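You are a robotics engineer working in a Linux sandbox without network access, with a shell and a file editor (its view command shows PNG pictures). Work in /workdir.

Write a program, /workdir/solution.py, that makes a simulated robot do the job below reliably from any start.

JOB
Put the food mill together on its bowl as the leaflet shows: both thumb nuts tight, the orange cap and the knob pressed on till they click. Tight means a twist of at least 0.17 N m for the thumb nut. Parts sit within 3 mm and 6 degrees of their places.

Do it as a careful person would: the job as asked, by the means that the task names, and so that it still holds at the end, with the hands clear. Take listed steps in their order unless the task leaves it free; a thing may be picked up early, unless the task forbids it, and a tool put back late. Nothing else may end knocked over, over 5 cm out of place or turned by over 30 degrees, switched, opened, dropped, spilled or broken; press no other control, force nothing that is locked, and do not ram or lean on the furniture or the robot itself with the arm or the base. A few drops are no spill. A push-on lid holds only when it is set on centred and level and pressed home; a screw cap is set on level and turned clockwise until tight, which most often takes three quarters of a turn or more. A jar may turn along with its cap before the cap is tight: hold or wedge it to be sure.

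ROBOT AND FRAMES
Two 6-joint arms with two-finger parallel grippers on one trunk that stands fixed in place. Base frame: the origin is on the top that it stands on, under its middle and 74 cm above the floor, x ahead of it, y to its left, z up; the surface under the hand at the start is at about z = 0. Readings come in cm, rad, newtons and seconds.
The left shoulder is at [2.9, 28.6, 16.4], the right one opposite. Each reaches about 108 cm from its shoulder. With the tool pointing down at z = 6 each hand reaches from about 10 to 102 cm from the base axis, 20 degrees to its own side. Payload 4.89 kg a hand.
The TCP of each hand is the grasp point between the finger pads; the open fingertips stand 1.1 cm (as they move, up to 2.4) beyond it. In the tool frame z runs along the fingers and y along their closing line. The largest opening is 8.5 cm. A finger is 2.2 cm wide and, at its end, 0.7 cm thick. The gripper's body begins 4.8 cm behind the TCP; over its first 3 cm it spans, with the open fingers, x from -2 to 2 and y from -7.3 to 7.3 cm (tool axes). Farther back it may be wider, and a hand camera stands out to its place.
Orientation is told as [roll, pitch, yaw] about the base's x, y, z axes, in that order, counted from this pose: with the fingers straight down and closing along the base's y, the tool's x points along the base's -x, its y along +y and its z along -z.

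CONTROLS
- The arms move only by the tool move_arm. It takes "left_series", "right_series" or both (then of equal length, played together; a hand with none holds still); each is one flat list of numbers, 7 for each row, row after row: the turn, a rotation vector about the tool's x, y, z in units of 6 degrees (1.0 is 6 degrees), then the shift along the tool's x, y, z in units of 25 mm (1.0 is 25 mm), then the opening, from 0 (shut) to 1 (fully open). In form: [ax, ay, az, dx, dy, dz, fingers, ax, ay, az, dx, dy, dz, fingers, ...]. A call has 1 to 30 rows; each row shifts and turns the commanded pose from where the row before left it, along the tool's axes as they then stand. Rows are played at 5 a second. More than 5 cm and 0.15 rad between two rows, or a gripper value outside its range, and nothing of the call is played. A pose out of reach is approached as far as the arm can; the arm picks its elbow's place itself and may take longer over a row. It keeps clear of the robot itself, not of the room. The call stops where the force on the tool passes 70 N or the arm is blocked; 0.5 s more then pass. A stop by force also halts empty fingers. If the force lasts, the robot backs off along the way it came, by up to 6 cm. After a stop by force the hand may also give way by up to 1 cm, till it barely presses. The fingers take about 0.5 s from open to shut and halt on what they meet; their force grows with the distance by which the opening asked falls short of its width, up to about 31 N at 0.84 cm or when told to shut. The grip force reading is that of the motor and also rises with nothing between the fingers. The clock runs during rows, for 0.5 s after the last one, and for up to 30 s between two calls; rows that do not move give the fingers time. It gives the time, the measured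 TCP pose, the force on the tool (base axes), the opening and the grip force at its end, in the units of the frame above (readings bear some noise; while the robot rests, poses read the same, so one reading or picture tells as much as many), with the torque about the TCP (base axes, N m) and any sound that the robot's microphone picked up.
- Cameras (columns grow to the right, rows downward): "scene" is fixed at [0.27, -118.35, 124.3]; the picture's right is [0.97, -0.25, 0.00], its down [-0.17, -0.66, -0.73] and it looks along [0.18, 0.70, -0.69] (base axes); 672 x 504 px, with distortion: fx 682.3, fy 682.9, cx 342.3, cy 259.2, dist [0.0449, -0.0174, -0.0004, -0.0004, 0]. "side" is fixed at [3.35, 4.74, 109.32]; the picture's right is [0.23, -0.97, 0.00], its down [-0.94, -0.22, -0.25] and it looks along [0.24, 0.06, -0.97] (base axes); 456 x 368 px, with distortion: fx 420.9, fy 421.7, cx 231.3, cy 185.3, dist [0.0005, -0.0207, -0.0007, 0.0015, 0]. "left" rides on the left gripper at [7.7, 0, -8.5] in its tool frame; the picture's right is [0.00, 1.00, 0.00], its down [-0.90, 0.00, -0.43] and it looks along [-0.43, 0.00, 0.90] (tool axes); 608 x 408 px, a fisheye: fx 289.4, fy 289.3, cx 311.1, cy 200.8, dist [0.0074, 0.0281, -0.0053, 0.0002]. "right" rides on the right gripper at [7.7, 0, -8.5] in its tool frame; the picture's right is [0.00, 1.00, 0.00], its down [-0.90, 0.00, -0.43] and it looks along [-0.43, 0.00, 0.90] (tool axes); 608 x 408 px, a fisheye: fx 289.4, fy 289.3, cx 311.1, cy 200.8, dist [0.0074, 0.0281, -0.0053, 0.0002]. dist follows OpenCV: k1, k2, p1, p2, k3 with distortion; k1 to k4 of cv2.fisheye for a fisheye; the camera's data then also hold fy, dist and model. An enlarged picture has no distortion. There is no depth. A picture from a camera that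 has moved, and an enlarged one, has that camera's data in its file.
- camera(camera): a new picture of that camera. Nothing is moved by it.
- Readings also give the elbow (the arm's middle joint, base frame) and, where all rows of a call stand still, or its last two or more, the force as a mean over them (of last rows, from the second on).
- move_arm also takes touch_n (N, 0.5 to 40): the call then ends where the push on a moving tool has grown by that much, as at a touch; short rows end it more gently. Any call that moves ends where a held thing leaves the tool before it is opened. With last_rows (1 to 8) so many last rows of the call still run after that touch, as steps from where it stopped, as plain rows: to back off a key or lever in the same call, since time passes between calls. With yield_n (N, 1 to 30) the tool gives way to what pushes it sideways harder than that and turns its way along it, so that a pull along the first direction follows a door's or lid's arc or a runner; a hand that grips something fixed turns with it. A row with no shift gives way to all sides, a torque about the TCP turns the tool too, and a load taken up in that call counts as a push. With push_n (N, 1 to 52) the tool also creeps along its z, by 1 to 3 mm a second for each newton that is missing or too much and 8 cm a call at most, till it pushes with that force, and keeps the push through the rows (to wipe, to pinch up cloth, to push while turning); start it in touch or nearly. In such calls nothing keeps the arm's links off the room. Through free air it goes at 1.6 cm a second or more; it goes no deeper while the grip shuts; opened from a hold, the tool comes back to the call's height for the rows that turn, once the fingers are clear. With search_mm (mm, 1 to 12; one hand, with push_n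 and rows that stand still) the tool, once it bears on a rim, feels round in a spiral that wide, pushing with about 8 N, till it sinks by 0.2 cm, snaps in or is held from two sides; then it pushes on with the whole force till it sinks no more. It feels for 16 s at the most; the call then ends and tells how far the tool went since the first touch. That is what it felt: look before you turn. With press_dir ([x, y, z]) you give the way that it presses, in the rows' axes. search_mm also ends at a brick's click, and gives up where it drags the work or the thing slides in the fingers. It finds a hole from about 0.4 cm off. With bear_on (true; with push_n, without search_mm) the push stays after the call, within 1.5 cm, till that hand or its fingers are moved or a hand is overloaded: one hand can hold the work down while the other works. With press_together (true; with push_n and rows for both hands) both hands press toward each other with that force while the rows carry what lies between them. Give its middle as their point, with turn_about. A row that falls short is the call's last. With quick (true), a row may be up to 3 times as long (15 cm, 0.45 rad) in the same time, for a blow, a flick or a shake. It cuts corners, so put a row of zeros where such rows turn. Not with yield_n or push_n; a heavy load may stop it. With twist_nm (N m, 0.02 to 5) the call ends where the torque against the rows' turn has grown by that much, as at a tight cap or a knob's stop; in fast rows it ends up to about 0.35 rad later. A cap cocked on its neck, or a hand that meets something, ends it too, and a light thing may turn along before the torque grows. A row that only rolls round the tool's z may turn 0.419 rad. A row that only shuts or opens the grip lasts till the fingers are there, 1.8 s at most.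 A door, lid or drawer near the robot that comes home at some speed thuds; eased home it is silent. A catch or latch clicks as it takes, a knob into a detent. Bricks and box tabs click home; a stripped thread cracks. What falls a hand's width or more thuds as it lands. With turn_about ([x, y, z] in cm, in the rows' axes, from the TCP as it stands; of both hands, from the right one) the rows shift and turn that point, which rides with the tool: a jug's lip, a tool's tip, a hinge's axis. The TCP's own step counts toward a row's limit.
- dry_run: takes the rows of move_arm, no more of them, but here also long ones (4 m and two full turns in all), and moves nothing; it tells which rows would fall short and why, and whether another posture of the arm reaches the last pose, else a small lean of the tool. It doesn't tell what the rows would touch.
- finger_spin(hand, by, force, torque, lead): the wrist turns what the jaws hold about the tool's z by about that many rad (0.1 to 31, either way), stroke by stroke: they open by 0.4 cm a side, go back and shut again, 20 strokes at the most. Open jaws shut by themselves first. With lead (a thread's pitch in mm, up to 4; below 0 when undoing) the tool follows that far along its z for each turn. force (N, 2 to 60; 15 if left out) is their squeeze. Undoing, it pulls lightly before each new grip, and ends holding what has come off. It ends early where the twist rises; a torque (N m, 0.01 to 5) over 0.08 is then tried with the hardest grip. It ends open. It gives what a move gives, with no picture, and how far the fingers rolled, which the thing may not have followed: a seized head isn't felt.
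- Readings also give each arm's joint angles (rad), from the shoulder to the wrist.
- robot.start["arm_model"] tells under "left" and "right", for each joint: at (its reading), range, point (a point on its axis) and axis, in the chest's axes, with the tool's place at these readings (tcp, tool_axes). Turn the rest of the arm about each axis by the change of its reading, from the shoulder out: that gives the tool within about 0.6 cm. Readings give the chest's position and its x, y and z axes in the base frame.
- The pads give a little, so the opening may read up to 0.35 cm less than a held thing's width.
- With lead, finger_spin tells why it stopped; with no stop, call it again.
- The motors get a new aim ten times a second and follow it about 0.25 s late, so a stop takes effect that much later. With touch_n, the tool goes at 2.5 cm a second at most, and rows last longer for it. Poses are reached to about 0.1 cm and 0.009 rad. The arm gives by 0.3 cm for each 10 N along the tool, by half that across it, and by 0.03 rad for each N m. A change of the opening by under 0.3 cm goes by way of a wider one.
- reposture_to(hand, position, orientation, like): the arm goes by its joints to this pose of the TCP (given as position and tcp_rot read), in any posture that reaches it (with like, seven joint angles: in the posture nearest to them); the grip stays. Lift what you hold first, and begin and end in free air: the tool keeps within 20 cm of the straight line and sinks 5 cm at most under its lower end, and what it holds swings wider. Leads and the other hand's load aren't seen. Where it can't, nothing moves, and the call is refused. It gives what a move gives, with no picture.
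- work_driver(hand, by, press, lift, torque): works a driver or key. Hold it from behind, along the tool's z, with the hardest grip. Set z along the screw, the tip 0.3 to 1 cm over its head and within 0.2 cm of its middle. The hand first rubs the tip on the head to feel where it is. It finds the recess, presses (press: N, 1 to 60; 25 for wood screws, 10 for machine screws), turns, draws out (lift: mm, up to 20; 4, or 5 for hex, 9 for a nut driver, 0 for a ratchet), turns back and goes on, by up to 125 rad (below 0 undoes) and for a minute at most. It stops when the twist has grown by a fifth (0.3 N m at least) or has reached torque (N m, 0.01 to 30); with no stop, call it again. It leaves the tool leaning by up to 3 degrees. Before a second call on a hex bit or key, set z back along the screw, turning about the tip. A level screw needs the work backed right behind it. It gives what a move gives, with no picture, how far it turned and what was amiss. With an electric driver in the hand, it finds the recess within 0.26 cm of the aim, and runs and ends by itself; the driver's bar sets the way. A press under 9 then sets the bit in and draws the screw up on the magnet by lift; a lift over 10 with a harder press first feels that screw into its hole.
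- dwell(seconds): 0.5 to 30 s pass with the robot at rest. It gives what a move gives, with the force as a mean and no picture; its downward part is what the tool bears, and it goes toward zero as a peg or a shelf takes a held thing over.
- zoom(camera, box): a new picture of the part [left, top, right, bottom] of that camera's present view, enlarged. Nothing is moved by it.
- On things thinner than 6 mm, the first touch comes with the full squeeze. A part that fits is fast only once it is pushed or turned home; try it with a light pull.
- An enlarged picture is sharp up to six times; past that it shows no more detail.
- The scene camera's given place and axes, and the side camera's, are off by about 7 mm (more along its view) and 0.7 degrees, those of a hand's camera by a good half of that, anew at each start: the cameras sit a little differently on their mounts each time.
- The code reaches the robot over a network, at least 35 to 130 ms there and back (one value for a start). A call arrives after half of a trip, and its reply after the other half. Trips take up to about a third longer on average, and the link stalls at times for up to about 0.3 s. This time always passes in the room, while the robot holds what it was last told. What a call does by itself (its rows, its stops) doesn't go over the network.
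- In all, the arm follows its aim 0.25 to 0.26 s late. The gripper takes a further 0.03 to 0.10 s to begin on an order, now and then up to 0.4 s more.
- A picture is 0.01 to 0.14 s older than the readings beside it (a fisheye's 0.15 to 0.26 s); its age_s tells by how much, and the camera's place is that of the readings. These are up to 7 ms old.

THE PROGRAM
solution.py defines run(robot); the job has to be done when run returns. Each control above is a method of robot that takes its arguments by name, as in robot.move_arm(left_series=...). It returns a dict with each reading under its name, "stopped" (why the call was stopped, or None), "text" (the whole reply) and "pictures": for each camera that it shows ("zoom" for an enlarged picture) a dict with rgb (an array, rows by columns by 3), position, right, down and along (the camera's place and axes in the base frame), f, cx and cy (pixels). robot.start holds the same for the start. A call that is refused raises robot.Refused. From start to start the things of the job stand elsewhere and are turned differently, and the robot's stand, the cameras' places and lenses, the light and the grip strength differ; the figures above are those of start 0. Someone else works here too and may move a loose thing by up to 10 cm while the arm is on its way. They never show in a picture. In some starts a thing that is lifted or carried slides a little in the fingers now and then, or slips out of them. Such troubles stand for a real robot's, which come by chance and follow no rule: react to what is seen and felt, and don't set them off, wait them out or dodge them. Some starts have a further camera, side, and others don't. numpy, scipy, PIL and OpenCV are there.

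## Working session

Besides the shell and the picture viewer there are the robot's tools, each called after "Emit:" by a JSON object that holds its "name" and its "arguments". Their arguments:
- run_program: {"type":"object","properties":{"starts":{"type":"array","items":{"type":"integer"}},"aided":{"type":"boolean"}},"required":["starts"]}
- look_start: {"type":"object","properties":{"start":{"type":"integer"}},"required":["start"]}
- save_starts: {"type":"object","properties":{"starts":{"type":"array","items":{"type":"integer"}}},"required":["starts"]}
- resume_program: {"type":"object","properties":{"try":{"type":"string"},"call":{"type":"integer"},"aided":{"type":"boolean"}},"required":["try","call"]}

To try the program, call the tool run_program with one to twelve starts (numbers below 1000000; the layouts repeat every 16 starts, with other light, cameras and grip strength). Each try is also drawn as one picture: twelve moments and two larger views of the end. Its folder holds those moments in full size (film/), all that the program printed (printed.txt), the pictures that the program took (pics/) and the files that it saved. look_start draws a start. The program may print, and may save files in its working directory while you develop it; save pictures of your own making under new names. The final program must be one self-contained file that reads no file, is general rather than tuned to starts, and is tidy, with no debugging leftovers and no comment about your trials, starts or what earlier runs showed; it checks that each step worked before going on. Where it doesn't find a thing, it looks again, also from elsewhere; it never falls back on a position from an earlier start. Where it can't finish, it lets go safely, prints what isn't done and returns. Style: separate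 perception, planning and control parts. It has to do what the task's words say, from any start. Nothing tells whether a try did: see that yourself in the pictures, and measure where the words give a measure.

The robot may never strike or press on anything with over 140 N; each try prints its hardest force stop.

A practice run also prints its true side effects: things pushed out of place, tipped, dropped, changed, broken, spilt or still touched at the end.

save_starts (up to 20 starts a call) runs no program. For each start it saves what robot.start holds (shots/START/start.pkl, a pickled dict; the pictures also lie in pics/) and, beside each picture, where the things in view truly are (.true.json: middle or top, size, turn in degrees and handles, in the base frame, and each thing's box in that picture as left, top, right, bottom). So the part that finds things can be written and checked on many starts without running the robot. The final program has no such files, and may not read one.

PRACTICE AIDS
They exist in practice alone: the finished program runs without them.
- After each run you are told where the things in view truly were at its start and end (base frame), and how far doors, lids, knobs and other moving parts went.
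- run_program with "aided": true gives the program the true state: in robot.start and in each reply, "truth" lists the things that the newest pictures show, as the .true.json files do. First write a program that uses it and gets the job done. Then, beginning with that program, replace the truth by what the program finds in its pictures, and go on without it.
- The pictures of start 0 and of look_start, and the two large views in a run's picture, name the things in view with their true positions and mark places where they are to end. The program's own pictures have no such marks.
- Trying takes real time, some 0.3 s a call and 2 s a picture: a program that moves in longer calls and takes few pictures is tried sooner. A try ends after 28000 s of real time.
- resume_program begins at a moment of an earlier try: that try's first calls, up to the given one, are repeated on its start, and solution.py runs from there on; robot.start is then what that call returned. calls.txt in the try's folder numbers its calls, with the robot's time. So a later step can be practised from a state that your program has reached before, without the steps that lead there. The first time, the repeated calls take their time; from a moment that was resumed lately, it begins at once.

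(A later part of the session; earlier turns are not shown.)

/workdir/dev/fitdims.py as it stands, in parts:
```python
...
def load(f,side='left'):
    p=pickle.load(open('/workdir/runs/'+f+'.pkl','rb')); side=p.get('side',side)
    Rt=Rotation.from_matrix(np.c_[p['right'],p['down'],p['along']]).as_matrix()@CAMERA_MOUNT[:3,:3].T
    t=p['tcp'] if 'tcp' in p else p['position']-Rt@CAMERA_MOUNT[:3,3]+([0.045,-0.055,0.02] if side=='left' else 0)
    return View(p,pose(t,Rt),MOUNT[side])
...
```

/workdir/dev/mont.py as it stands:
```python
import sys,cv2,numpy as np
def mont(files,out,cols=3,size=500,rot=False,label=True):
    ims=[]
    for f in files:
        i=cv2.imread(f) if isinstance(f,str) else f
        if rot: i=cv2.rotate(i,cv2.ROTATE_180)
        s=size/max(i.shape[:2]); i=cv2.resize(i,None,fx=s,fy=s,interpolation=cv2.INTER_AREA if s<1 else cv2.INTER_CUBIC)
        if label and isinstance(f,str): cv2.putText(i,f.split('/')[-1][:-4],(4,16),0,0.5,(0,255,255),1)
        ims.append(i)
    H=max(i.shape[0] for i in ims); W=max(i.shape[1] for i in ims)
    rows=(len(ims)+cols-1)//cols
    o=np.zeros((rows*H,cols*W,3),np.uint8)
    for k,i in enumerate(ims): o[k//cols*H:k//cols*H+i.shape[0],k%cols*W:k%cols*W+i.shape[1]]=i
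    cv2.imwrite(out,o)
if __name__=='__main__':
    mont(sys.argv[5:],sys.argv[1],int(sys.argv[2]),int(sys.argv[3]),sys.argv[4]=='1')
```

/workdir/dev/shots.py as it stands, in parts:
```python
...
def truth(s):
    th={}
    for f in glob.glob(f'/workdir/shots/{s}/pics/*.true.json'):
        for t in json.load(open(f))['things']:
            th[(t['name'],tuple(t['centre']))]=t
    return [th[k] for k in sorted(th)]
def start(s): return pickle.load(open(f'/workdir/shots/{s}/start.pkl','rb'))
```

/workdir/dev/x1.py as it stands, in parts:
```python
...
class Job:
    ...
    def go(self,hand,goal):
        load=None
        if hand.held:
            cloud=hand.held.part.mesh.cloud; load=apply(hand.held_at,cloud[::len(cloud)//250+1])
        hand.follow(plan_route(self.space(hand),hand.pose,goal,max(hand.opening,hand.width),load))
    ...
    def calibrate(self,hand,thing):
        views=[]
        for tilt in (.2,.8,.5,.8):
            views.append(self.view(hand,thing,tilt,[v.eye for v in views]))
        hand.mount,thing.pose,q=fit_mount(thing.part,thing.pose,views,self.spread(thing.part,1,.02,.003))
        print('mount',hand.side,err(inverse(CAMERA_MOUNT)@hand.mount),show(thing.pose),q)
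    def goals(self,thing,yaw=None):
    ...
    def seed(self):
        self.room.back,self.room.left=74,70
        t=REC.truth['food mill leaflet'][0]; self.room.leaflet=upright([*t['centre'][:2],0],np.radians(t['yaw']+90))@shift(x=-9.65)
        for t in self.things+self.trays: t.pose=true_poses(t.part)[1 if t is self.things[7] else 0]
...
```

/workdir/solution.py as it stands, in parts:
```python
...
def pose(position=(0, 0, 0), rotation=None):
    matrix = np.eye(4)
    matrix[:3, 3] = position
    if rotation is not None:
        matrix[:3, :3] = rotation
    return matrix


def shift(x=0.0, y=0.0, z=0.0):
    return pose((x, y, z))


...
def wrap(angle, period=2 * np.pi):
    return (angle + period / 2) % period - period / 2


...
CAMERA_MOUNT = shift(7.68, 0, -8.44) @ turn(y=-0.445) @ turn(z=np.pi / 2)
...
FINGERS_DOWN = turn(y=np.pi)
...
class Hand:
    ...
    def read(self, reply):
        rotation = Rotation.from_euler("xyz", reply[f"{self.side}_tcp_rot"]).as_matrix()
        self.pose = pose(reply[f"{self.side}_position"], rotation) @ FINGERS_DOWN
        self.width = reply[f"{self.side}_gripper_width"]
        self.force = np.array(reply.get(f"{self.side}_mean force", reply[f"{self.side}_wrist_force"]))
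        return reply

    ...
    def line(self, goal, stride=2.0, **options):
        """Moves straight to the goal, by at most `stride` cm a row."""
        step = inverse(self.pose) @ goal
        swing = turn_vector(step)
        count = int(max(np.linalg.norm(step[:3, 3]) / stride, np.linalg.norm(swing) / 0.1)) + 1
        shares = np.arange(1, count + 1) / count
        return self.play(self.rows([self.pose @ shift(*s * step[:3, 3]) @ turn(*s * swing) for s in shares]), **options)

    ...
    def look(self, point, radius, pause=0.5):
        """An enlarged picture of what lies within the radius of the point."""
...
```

Emit:
{"name": "resume_program", "arguments": {"try": "020_start0", "call": 397, "aided": true}}

```text
start 0: the program ran to its end; ended at 828 s after 50 calls; force stops 0; side effects: mill hopper is still touched; picture: runs/022_start0/film.png
truly, at the start (base frame, cm): puree bowl middle [27.5, 8.9, 3.5], turned 100.0 degrees; mill hopper middle [42.8, 44.4, 4.6], turned 131.0 degrees; sieve disc middle [35.6, 24.8, 1.7], turned -90.0 degrees; mill paddle middle [12.3, -10.9, 4.7], turned 161.0 degrees; spacer sleeve middle [25.8, -35.4, 1.8], turned -9.0 degrees; bridge bar middle [35.0, -18.0, 1.6], turned -90.0 degrees; mill crank middle [42.7, 1.8, 1.2], turned -59.0 degrees; thumb nut middle [50.6, -18.3, 0.8], turned 64.0 degrees; thumb nut middle [44.4, 12.8, 0.8], turned -160.0 degrees; shaft cap middle [30.6, -34.2, 0.8], turned 89.0 degrees; crank knob middle [26.9, -2.2, 1.7], turned 168.0 degrees; crank tray middle [38.0, -18.0, 1.2], turned -90.0 degrees; food mill leaflet middle [62.5, 7.4, 13.3], turned -91.0 degrees; hopper tray middle [39.6, 33.7, 0.6], turned -90.0 degrees
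truly, at the end (base frame, cm): puree bowl middle [27.7, 8.9, 3.5], turned 91.0 degrees; mill hopper middle [28.0, 12.2, 9.4], turned 178.0 degrees; sieve disc middle [28.0, 8.8, 6.9], turned -120.0 degrees; mill paddle middle [29.1, 8.9, 10.6], turned 180.0 degrees; spacer sleeve middle [27.9, 8.9, 10.4], turned 62.0 degrees; bridge bar middle [27.9, 8.9, 12.5], turned 178.0 degrees; mill crank middle [25.4, 8.9, 14.1], turned 180.0 degrees; thumb nut middle [50.6, -18.3, 0.8], turned 64.0 degrees; thumb nut middle [35.5, 8.5, 13.6], turned 145.0 degrees; shaft cap middle [27.8, 8.9, 15.1], turned 144.0 degrees; crank knob middle [23.1, 8.9, 15.6], turned 176.0 degrees; hopper tray middle [39.6, 33.7, 0.6], turned -90.0 degrees; food mill leaflet middle [62.5, 7.4, 13.3], turned -91.0 degrees; crank tray middle [38.0, -18.0, 1.2], turned -90.0 degrees
 xyz [22.36  7.89 22.03] F [ 0.1  -0.01 -0.04] tilt cap,knob,crank [1, 3, 2] 
touch xyz [23.1   8.86 19.87] F [ 0.21 -0.02  0.1 ] tilt cap,knob,crank [1, 2, 3] 
push 1.5 -0.08 xyz [22.99  8.89 19.68] F [-0.2   0.02  0.49] tilt cap,knob,crank [2, 0, 5] 
push 1.5 -0.08 xyz [22.87  8.84 19.65] F [-0.74 -0.09  1.59] tilt cap,knob,crank [1, 4, 4] snap
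push 1.5 -0.08 xyz [22.95  8.82 19.68] F [-0.98  0.01  1.58] tilt cap,knob,crank [1, 4, 4] 
push 1.5 -0.08 xyz [22.95  8.82 19.67] F [-0.52  0.12  1.58] tilt cap,knob,crank [1, 4, 4] 
push 2 0 xyz [22.92  8.83 19.64] F [-0.76  0.16  1.98] tilt cap,knob,crank [1, 4, 4] 
push 2 -0.06 xyz [22.91  8.82 19.64] F [-0.46  0.18  1.63] tilt cap,knob,crank [1, 4, 4] 
push 2.5 0 xyz [22.87  8.83 19.62] F [-0.69  0.22  2.39] tilt cap,knob,crank [1, 5, 5] 
push 3 0 xyz [22.86  8.83 19.61] F [-1.14 -0.1   2.89] tilt cap,knob,crank [1, 5, 5] 
push 3 -0.06 xyz [22.86  8.83 19.61] F [-0.89 -0.19  3.03] tilt cap,knob,crank [1, 5, 5] 
push 3.5 0 xyz [22.88  8.83 19.61] F [-1.15  0.13  3.47] tilt cap,knob,crank [1, 5, 5] 
push 4 0 xyz [22.9   8.83 19.61] F [-1.61  0.1   3.8 ] tilt cap,knob,crank [1, 5, 5] 
push 4 -0.06 xyz [22.91  8.83 19.61] F [-1.68  0.07  3.91] tilt cap,knob,crank [1, 5, 5] 
push 5 0 xyz [22.89  8.85 19.58] F [-1.92 -0.25  4.77] tilt cap,knob,crank [1, 5, 5] 
push 5 0.06 xyz [22.9   8.88 19.57] F [-1.43 -0.02  4.99] tilt cap,knob,crank [1, 6, 6] 
push 5 0.06 xyz [22.9   8.88 19.57] F [-1.54 -0.4   5.17] tilt cap,knob,crank [1, 6, 6] 
push 6 0 xyz [22.93  8.89 19.58] F [-2.   -0.2   6.12] tilt cap,knob,crank [1, 5, 5] 
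push 7 0 xyz [22.91  8.91 19.55] F [-2.23 -0.58  6.86] tilt cap,knob,crank [1, 6, 6] 
push 8 0 xyz [22.89  8.89 19.51] F [-2.99 -0.5   7.46] tilt cap,knob,crank [3, 6, 6] 
push 9 0 xyz [22.87  8.92 19.48] F [-2.95 -0.5   8.72] tilt cap,knob,crank [4, 7, 7] 
push 11 0 xyz [22.88  8.89 19.47] F [-3.48 -0.09 10.88] tilt cap,knob,crank [3, 7, 7] 
push 14 0 xyz [22.87  8.92 19.45] F [-2.75 -0.11 13.46] tilt cap,knob,crank [4, 7, 7] 
push 18 0 xyz [22.89  8.95 19.45] F [-4.62 -0.59 17.37] tilt cap,knob,crank [5, 7, 7] pop
off xyz [22.86  8.83 21.67] F [ 0.3 -0.1  0.1] tilt cap,knob,crank [4, 4, 4] 
calls 51 pics 25 sim 827.9 cpu 2
```

```bash
cd /workdir; python3 - <<'E'
import pickle,cv2,sys,numpy as np
sys.path.insert(0,'dev'); import shots
log=pickle.load(open('runs/013_start0/log.pkl','rb'))
print({(tuple(np.diff(np.reshape(k['box'],(2,2)),axis=0)[0].tolist()),cv2.imdecode(r['pictures']['zoom']['rgb'],1).shape,round(r['pictures']['zoom']['f'])) for n,k,r in log if n=='zoom'})
for s in range(16):
    st=shots.start(s); t={x['name']:x for x in shots.truth(s)}
    print(s,st['left_position'],st['right_position'],'tray',t['crank tray']['centre'][:2],t['crank tray']['yaw'],'bowl',t['puree bowl']['centre'],'hop',t['mill hopper']['centre'],'sieve',t['sieve disc']['centre'],'bar',t['bridge bar']['centre'])
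E
python3 dev/mont.py v/a.png 2 700 1 shots/5/pics/*right.png shots/5/pics/*left.png shots/14/pics/*right.png shots/14/pics/*left.png
```

```text
{((105, 105), (608, 608, 3), 1580), ((104, 104), (608, 608, 3), 1626), ((228, 228), (608, 608, 3), 656), ((226, 227), (608, 608, 3), 663), ((80, 80), (608, 608, 3), 2097), ((241, 241), (608, 608, 3), 610), ((80, 80), (608, 608, 3), 2100), ((105, 104), (608, 608, 3), 1610), ((105, 105), (608, 608, 3), 1607), ((103, 103), (608, 608, 3), 1640), ((85, 85), (608, 608, 3), 2034), ((243, 244), (608, 608, 3), 602), ((322, 322), (608, 608, 3), 217)}
0 [43.3, 19.5, 31.38] [44.96, -15.28, 29.08] tray [38.0, -18.0] -90.0 bowl [27.5, 8.9, 3.5] hop [42.8, 44.4, 4.6] sieve [35.6, 24.8, 1.7] bar [35.0, -18.0, 1.6]
1 [46.07, 11.45, 34.75] [49.37, -26.64, 36.65] tray [38.0, -23.0] -90.0 bowl [22.8, 7.1, 3.5] hop [37.1, 39.5, 4.6] sieve [32.4, 25.9, 1.7] bar [35.0, -23.0, 1.6]
2 [45.74, 32.5, 35.91] [46.26, -10.7, 32.04] tray [38.0, -13.0] -90.0 bowl [30.5, 14.9, 3.5] hop [43.3, 51.5, 4.6] sieve [35.6, 32.4, 1.7] bar [35.0, -13.0, 1.6]
3 [45.32, 14.2, 26.87] [49.61, -26.22, 34.88] tray [38.0, -18.0] -90.0 bowl [27.5, 8.0, 3.5] hop [38.4, 44.4, 4.6] sieve [33.5, 30.8, 1.7] bar [35.0, -18.0, 1.6]
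4 [40.74, 24.39, 30.75] [45.9, -12.15, 32.45] tray [38.0, -13.0] -90.0 bowl [22.7, 10.1, 3.5] hop [37.8, 48.0, 4.6] sieve [32.2, 34.6, 1.7] bar [35.0, -13.0, 1.6]
5 [45.39, 13.9, 34.31] [43.1, -19.88, 26.13] tray [38.0, -18.0] -90.0 bowl [22.4, 6.4, 3.5] hop [37.8, 41.7, 4.6] sieve [34.4, 27.7, 1.7] bar [35.0, -18.0, 1.6]
6 [46.89, 7.49, 33.06] [46.75, -30.98, 33.96] tray [38.0, -23.0] -90.0 bowl [37.8, 5.6, 3.5] hop [38.4, 38.1, 4.6] sieve [34.8, 24.1, 1.7] bar [35.0, -23.0, 1.6]
7 [47.05, 6.46, 26.62] [45.72, -32.53, 35.01] tray [38.0, -23.0] -90.0 bowl [27.0, 4.3, 3.5] hop [35.6, 42.7, 4.6] sieve [33.8, 23.0, 1.7] bar [35.0, -23.0, 1.6]
8 [36.85, 29.94, 26.93] [38.09, -7.63, 33.49] tray [33.0, -13.0] -90.0 bowl [28.7, 13.7, 3.5] hop [33.3, 46.2, 4.6] sieve [28.8, 32.5, 1.7] bar [30.0, -13.0, 1.6]
9 [38.12, 7.47, 36.77] [35.07, -16.69, 27.81] tray [28.0, -18.0] -90.0 bowl [26.2, 9.6, 3.5] hop [26.6, 39.1, 4.6] sieve [23.1, 25.1, 1.7] bar [25.0, -18.0, 1.6]
10 [43.46, 19.09, 26.66] [44.87, -15.54, 35.09] tray [38.0, -18.0] -90.0 bowl [23.7, 8.4, 3.5] hop [38.3, 40.1, 4.6] sieve [35.2, 26.0, 1.7] bar [35.0, -18.0, 1.6]
11 [38.83, 0.36, 32.22] [42.45, -36.68, 30.78] tray [33.0, -23.0] -90.0 bowl [24.5, 3.1, 3.5] hop [36.5, 39.5, 4.6] sieve [30.6, 18.6, 1.7] bar [30.0, -23.0, 1.6]
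12 [41.54, 22.99, 26.43] [46.37, -10.2, 29.66] tray [37.6, -13.8] -89.0 bowl [37.6, 16.6, 3.5] hop [34.0, 49.1, 4.6] sieve [34.2, 32.6, 1.7] bar [34.6, -13.9, 1.6]
13 [34.83, 17.18, 26.11] [37.93, -8.4, 32.79] tray [33.0, -18.0] -90.0 bowl [19.4, 8.3, 3.5] hop [28.7, 41.8, 4.6] sieve [29.4, 25.1, 1.7] bar [30.0, -18.0, 1.6]
14 [47.07, 6.43, 26.33] [47.28, -30.16, 33.42] tray [38.0, -28.0] -90.0 bowl [30.7, -4.3, 3.5] hop [38.2, 27.5, 4.6] sieve [35.1, 13.4, 1.7] bar [35.0, -28.0, 1.6]
15 [45.04, 15.02, 33.11] [42.08, -22.0, 28.39] tray [38.0, -18.0] -90.0 bowl [23.4, 4.7, 3.5] hop [38.3, 46.1, 4.6] sieve [34.6, 28.0, 1.7] bar [35.0, -18.0, 1.6]
```

View /workdir/v/a.png

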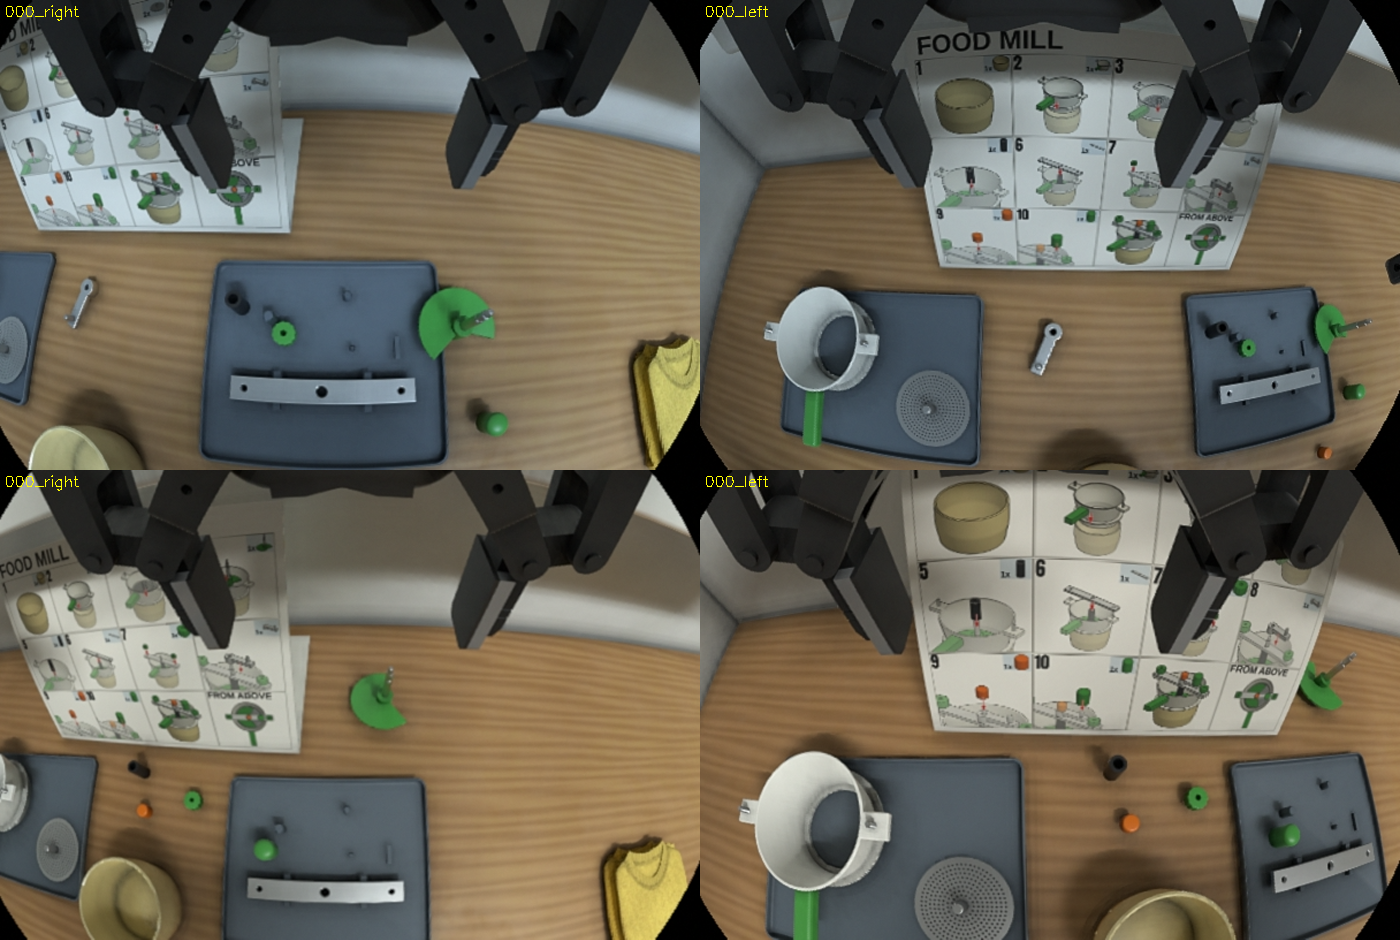

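```bash
cd /workdir; cat > dev/z1.py <<'E'
def run(robot):
    job=Job(robot); L,R=job.hands; T=job.things
    for h in job.hands: h.line(shift(x=min(0,27-h.pose[0,3]))@h.pose,stride=4)
    for h,y in ((L,38),(R,-12),(R,-36),(L,12)):
        job.go(h,shift(27,y,30)@FINGERS_DOWN)
        h.look((19,y,0),20); h.look((44,y,0),24,pause=0)
        if y==38: h.look((35,62,0),25,pause=0)
    job.go(L,shift(27,38,30)@FINGERS_DOWN)
    job.seed(); job.room.back=job.trays[1].pose[0,3]+36; job.room.left=job.trays[1].pose[1,3]+88
    for h,t in ((R,T[0]),(R,T[5]),(L,T[0])):
        job.calibrate(h,t); h.mount=CAMERA_MOUNT
        if t is T[5]: job.go(R,shift(27,-36,30)@FINGERS_DOWN)
E
cat > dev/mk0.py <<'E'
import sys,glob
out=''.join(open(f).read() for f in sorted(glob.glob('/workdir/src/s[1-4]*.py')))
out+=open('/workdir/dev/x1.py').read()+open(sys.argv[1]).read()+open('/workdir/dev/wrap.py').read()
open('/workdir/solution.py','w').write(out)
E
sed -i "s/print('mount',hand.side,err(inverse(CAMERA_MOUNT)@hand.mount),show(thing.pose),q)/print('mount',hand.side,err(inverse(CAMERA_MOUNT)@hand.mount),np.round(q,1))/" dev/x1.py; python3 dev/mk0.py dev/z1.py
```

```text
(no output)
```

Emit:
{"name": "run_program", "arguments": {"starts": [37,41,46,45], "aided": true}}

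```text
start 37: the program ran to its end; ended at 88 s after 57 calls; force stops 0; side effects: none; picture: runs/023_start37/film.png
truly, at the start (base frame, cm): puree bowl middle [22.4, 6.4, 3.5], turned 47.0 degrees; mill hopper middle [37.8, 41.7, 4.6], turned -90.0 degrees; sieve disc middle [34.4, 27.7, 1.7], turned -90.0 degrees; mill paddle middle [42.1, -32.1, 4.7], turned -166.0 degrees; spacer sleeve middle [43.7, -9.1, 2.2], turned 15.0 degrees; bridge bar middle [35.0, -18.0, 1.6], turned -90.0 degrees; mill crank middle [42.5, 13.5, 1.2], turned 157.0 degrees; thumb nut middle [21.0, -10.1, 0.8], turned 154.0 degrees; thumb nut middle [40.8, -14.1, 1.2], turned -28.0 degrees; shaft cap middle [22.7, -27.8, 0.8], turned -17.0 degrees; crank knob middle [30.7, -35.2, 1.7], turned -82.0 degrees; crank tray middle [38.0, -18.0, 1.2], turned -90.0 degrees; hopper tray middle [38.3, 36.5, 0.6], turned -90.0 degrees; food mill leaflet middle [62.7, 7.0, 13.3], turned -91.0 degrees
truly, at the end (base frame, cm): puree bowl middle [22.4, 6.4, 3.5], turned 47.0 degrees; mill hopper middle [37.8, 41.7, 4.6], turned -90.0 degrees; sieve disc middle [34.4, 27.7, 1.7], turned -90.0 degrees; mill paddle middle [42.1, -32.1, 4.7], turned -166.0 degrees; spacer sleeve middle [43.7, -9.1, 2.2], turned 15.0 degrees; bridge bar middle [35.0, -18.0, 1.6], turned -90.0 degrees; mill crank middle [42.5, 13.5, 1.2], turned 157.0 degrees; thumb nut middle [21.0, -10.1, 0.8], turned 154.0 degrees; thumb nut middle [40.8, -14.1, 1.2], turned -28.0 degrees; shaft cap middle [22.7, -27.8, 0.8], turned -17.0 degrees; crank knob middle [30.7, -35.2, 1.7], turned -82.0 degrees; hopper tray middle [38.3, 36.5, 0.6], turned -90.0 degrees; crank tray middle [38.0, -18.0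, 1.2], turned -90.0 degrees; food mill leaflet middle [62.7, 7.0, 13.3], turned -91.0 degrees; folded yellow baby t-shirt middle [27.0, -65.5, 3.0], turned -89.0 degrees; folded yellow baby t-shirt middle [27.8, -65.2, 1.0], turned -91.0 degrees
mount right d[-0.260 0.260 -0.364] r[0.09 -0.17 0.21] [0.8 0.6 0.7 0.6]
mount right d[-0.245 0.246 -0.300] r[0.07 -0.16 0.31] [0.9 0.9 0.8 0.8]
mount left d[0.108 0.363 0.119] r[0.29 0.19 0.10] [0.8 0.6 0.7 0.6]
calls 58 pics 21 sim 87.9 cpu 9

start 41: the program ran to its end; ended at 104 s after 58 calls; force stops 0; side effects: none; picture: runs/023_start41/film.png
truly, at the start (base frame, cm): puree bowl middle [26.2, 9.6, 3.5], turned -165.0 degrees; mill hopper middle [26.6, 39.1, 4.6], turned -90.0 degrees; sieve disc middle [23.1, 25.1, 1.7], turned -90.0 degrees; mill paddle middle [14.4, -16.4, 4.8], turned 166.0 degrees; spacer sleeve middle [27.5, -2.2, 1.8], turned 0.0 degrees; bridge bar middle [25.0, -18.0, 1.6], turned -90.0 degrees; mill crank middle [28.1, -35.4, 1.2], turned -173.0 degrees; thumb nut middle [33.7, -18.2, 1.2], turned 24.0 degrees; thumb nut middle [16.5, -1.7, 0.8], turned 58.0 degrees; shaft cap middle [34.3, -23.9, 1.2], turned 54.0 degrees; crank knob middle [15.3, -28.1, 1.7], turned 169.0 degrees; food mill leaflet middle [52.4, 3.1, 13.3], turned -88.0 degrees; crank tray middle [28.0, -18.0, 1.2], turned -90.0 degrees
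truly, at the end (base frame, cm): puree bowl middle [26.2, 9.6, 3.5], turned -165.0 degrees; mill hopper middle [26.6, 39.1, 4.6], turned -90.0 degrees; sieve disc middle [23.1, 25.1, 1.7], turned -90.0 degrees; mill paddle middle [14.4, -16.4, 4.8], turned 166.0 degrees; spacer sleeve middle [27.5, -2.2, 1.8], turned 0.0 degrees; bridge bar middle [25.0, -18.0, 1.6], turned -90.0 degrees; mill crank middle [28.1, -35.4, 1.2], turned -173.0 degrees; thumb nut middle [33.7, -18.2, 1.2], turned 24.0 degrees; thumb nut middle [16.5, -1.7, 0.8], turned 58.0 degrees; shaft cap middle [34.3, -23.9, 1.2], turned 54.0 degrees; crank knob middle [15.3, -28.1, 1.7], turned 169.0 degrees; crank tray middle [28.0, -18.0, 1.2], turned -90.0 degrees; food mill leaflet middle [52.4, 3.1, 13.3], turned -88.0 degrees; hopper tray middle [27.0, 33.9, 0.6], turned -90.0 degrees; folded yellow baby t-shirt middle [17.0, -65.5, 3.0], turned -89.0 degrees; folded yellow baby t-shirt middle [17.8, -65.2, 1.0], turned -91.0 degrees
mount right d[0.395 0.337 0.384] r[0.11 0.07 0.29] [0.8 0.6 0.7 0.8]
mount right d[0.333 0.297 0.446] r[0.04 0.23 0.29] [1.  0.9 0.8 0.9]
mount left d[-0.010 0.271 0.447] r[-0.17 -0.20 0.26] [0.9 0.7 0.8 0.7]
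calls 59 pics 21 sim 103.4 cpu 13

start 46: the program ran to its end; ended at 88 s after 57 calls; force stops 0; side effects: none; picture: runs/023_start46/film.png
truly, at the start (base frame, cm): puree bowl middle [30.7, -4.3, 3.5], turned -88.0 degrees; mill hopper middle [38.2, 27.5, 4.6], turned -88.0 degrees; sieve disc middle [35.1, 13.4, 1.7], turned -88.0 degrees; mill paddle middle [59.9, -34.5, 4.7], turned -83.0 degrees; spacer sleeve middle [48.8, -1.5, 1.8], turned -10.0 degrees; bridge bar middle [35.0, -28.0, 1.6], turned -90.0 degrees; mill crank middle [17.1, -4.8, 1.2], turned 87.0 degrees; thumb nut middle [45.4, -10.5, 0.8], turned -166.0 degrees; thumb nut middle [22.3, -14.8, 0.8], turned 71.0 degrees; shaft cap middle [43.3, -2.9, 0.8], turned 22.0 degrees; crank knob middle [39.8, -21.0, 2.1], turned -7.0 degrees; crank tray middle [38.0, -28.0, 1.2], turned -90.0 degrees; hopper tray middle [38.8, 22.3, 0.6], turned -88.0 degrees; food mill leaflet middle [62.6, -3.5, 13.3], turned -91.0 degrees
truly, at the end (base frame, cm): puree bowl middle [30.7, -4.3, 3.5], turned -88.0 degrees; mill hopper middle [38.2, 27.5, 4.6], turned -88.0 degrees; sieve disc middle [35.1, 13.4, 1.7], turned -88.0 degrees; mill paddle middle [59.9, -34.5, 4.7], turned -83.0 degrees; spacer sleeve middle [48.8, -1.5, 1.8], turned -10.0 degrees; bridge bar middle [35.0, -28.0, 1.6], turned -90.0 degrees; mill crank middle [17.1, -4.8, 1.2], turned 87.0 degrees; thumb nut middle [45.4, -10.5, 0.8], turned -166.0 degrees; thumb nut middle [22.3, -14.8, 0.8], turned 71.0 degrees; shaft cap middle [43.3, -2.9, 0.8], turned 22.0 degrees; crank knob middle [39.8, -21.0, 2.1], turned -7.0 degrees; food mill leaflet middle [62.6, -3.5, 13.3], turned -91.0 degrees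; crank tray middle [38.0, -28.0, 1.2], turned -90.0 degrees; hopper tray middle [38.8, 22.3, 0.6], turned -88.0 degrees
mount right d[0.079 -0.148 -0.261] r[0.21 -0.11 0.02] [0.8 0.6 0.7 0.7]
mount right d[0.049 -0.240 -0.210] r[-0.04 -0.06 0.11] [0.9 0.9 0.9 0.9]
mount left d[-0.040 -0.073 0.037] r[-0.21 0.25 0.07] [0.9 0.7 0.8 0.8]
calls 58 pics 21 sim 88.0 cpu 8

start 45: the program ran to its end; ended at 87 s after 57 calls; force stops 0; side effects: none; picture: runs/023_start45/film.png
truly, at the start (base frame, cm): puree bowl middle [19.4, 8.3, 3.5], turned 69.0 degrees; mill hopper middle [28.7, 41.8, 4.6], turned -178.0 degrees; sieve disc middle [29.4, 25.1, 1.7], turned -86.0 degrees; mill paddle middle [37.5, -11.3, 5.1], turned -90.0 degrees; spacer sleeve middle [21.3, -2.6, 1.8], turned -7.0 degrees; bridge bar middle [30.0, -18.0, 1.6], turned -90.0 degrees; mill crank middle [51.4, -18.9, 1.2], turned 170.0 degrees; thumb nut middle [16.9, -20.1, 0.8], turned -159.0 degrees; thumb nut middle [36.2, 3.9, 0.8], turned -129.0 degrees; shaft cap middle [24.6, -27.6, 1.2], turned 65.0 degrees; crank knob middle [17.2, -7.6, 1.7], turned 126.0 degrees; food mill leaflet middle [58.1, 6.7, 13.3], turned -89.0 degrees; crank tray middle [33.0, -18.0, 1.2], turned -90.0 degrees; hopper tray middle [32.8, 34.2, 0.6], turned -86.0 degrees
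truly, at the end (base frame, cm): puree bowl middle [19.4, 8.3, 3.5], turned 69.0 degrees; mill hopper middle [28.7, 41.8, 4.6], turned -178.0 degrees; sieve disc middle [29.4, 25.1, 1.7], turned -86.0 degrees; mill paddle middle [37.5, -11.3, 5.1], turned -90.0 degrees; spacer sleeve middle [21.3, -2.6, 1.8], turned -7.0 degrees; bridge bar middle [30.0, -18.0, 1.6], turned -90.0 degrees; mill crank middle [51.4, -18.9, 1.2], turned 170.0 degrees; thumb nut middle [16.9, -20.1, 0.8], turned -159.0 degrees; thumb nut middle [36.2, 3.9, 0.8], turned -129.0 degrees; shaft cap middle [24.6, -27.6, 1.2], turned 65.0 degrees; crank knob middle [17.2, -7.6, 1.7], turned 126.0 degrees; hopper tray middle [32.8, 34.2, 0.6], turned -86.0 degrees; food mill leaflet middle [58.1, 6.7, 13.3], turned -89.0 degrees; crank tray middle [33.0, -18.0, 1.2], turned -90.0 degrees; folded yellow baby t-shirt middle [22.0, -65.5, 3.0], turned -89.0 degrees; folded yellow baby t-shirt middle [22.8, -65.2, 1.0], turned -91.0 degrees
mount right d[0.107 -0.484 -0.343] r[0.40 -0.22 0.22] [0.8 0.6 0.7 0.7]
mount right d[0.010 -0.528 -0.247] r[0.29 0.07 0.07] [0.9 0.9 0.9 0.9]
mount left d[-0.345 0.031 0.410] r[0.47 -0.28 -0.20] [0.8 0.6 0.7 0.6]
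calls 58 pics 21 sim 87.0 cpu 9
```

```bash
cd /workdir; python3 dev/mont.py v/a.png 3 500 1 $(ls runs/023_start45/pics/*zoom.png | head -9)
```

```text
(no output)
```

View /workdir/v/a.png

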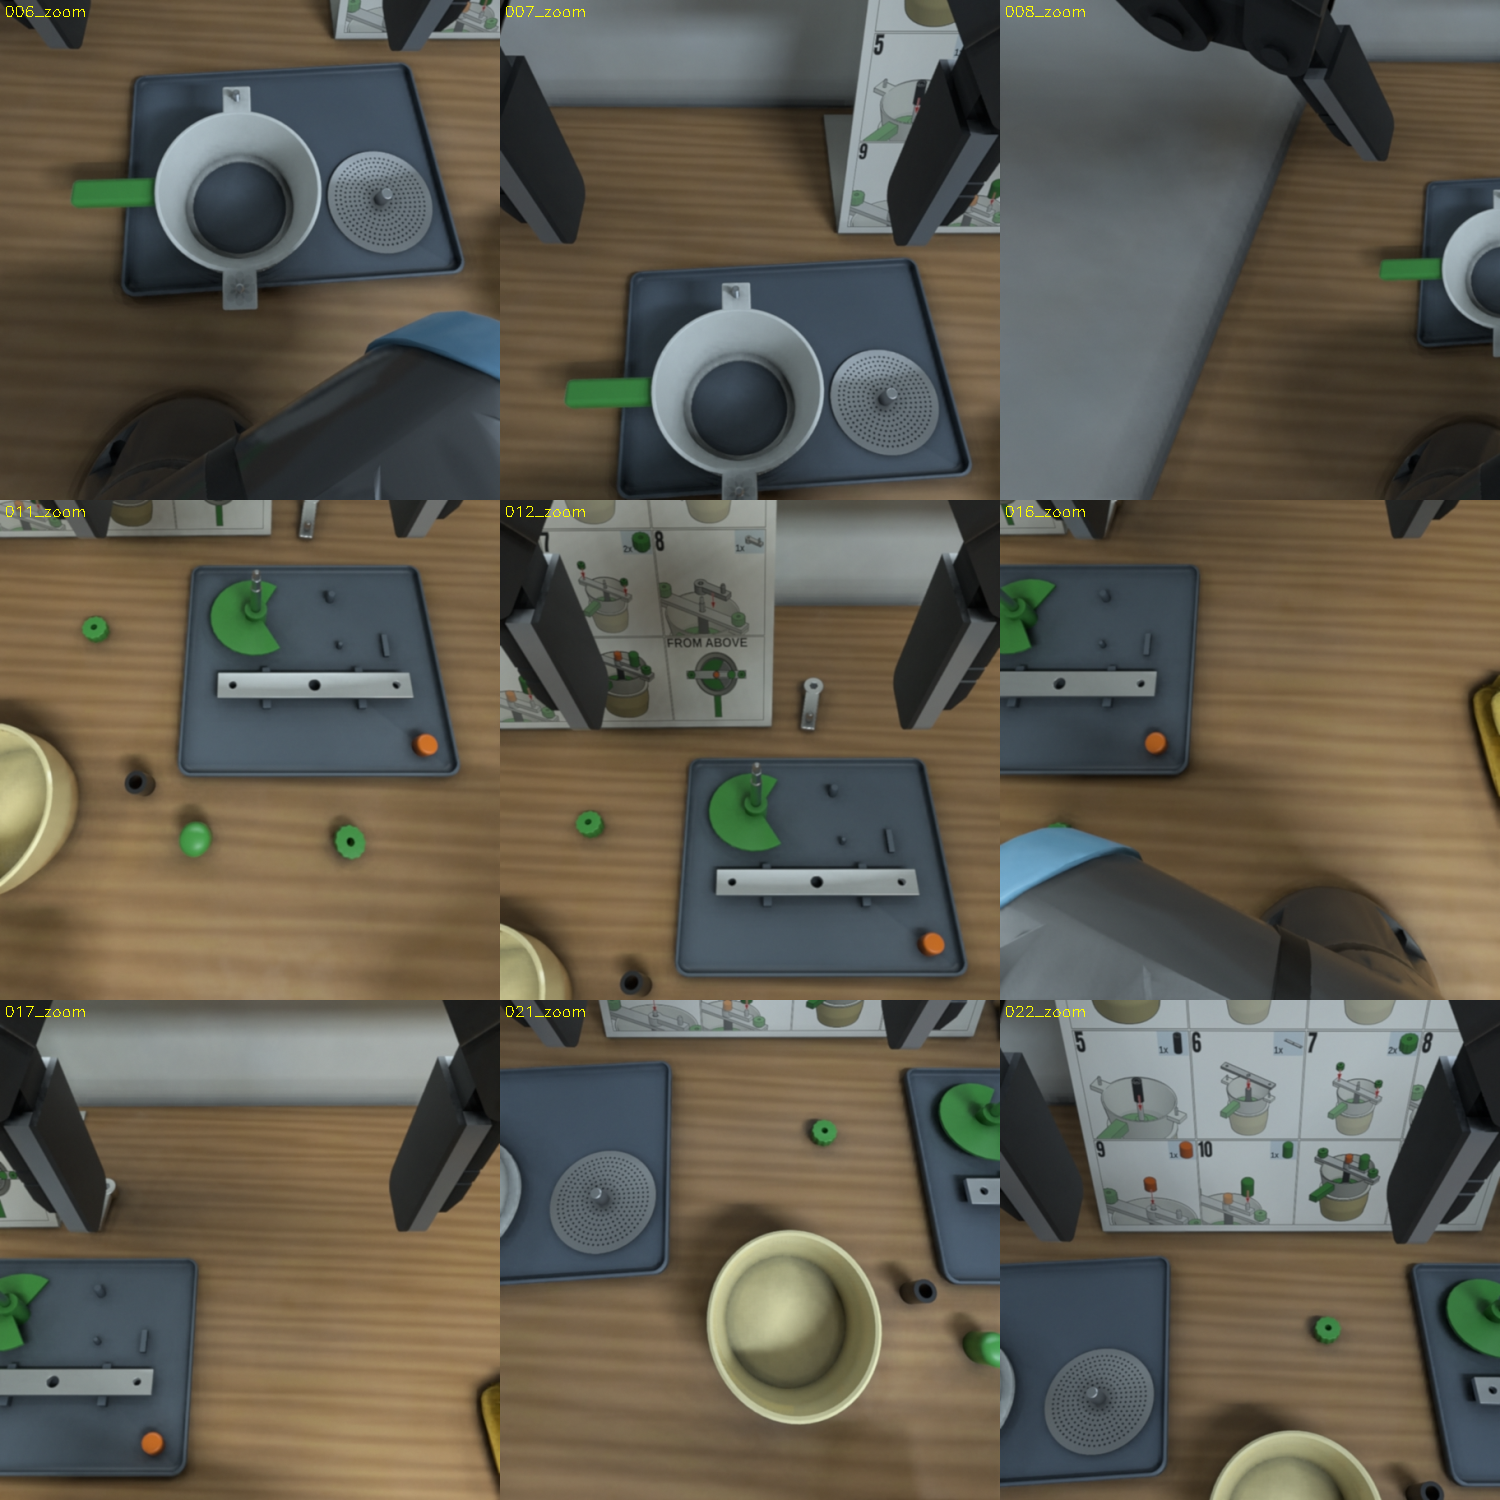

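```bash
cd /workdir; cat > dev/z1.py <<'E'
def run(robot):
    job=Job(robot); L,R=job.hands; T=job.things
    for h in job.hands: h.line(shift(x=min(0,27-h.pose[0,3]))@h.pose,stride=4)
    for h,y in ((L,38),(R,-12),(R,-36),(L,12)):
        job.go(h,shift(27,y,30)@FINGERS_DOWN)
        h.look((19,y,0),20); h.look((44,y,0),24,pause=0); h.look((24,y+np.sign(y)*22,0),22,pause=0)
    job.go(L,shift(27,38,30)@FINGERS_DOWN)
    job.seed(); job.room.back=job.trays[1].pose[0,3]+36; job.room.left=job.trays[1].pose[1,3]+88
    for h,t in ((R,T[0]),(L,T[0])):
        job.calibrate(h,t); h.mount=CAMERA_MOUNT
        if h is R: job.go(R,shift(27,-36,30)@FINGERS_DOWN)
E
python3 dev/mk0.py dev/z1.py
```

```text
(no output)
```

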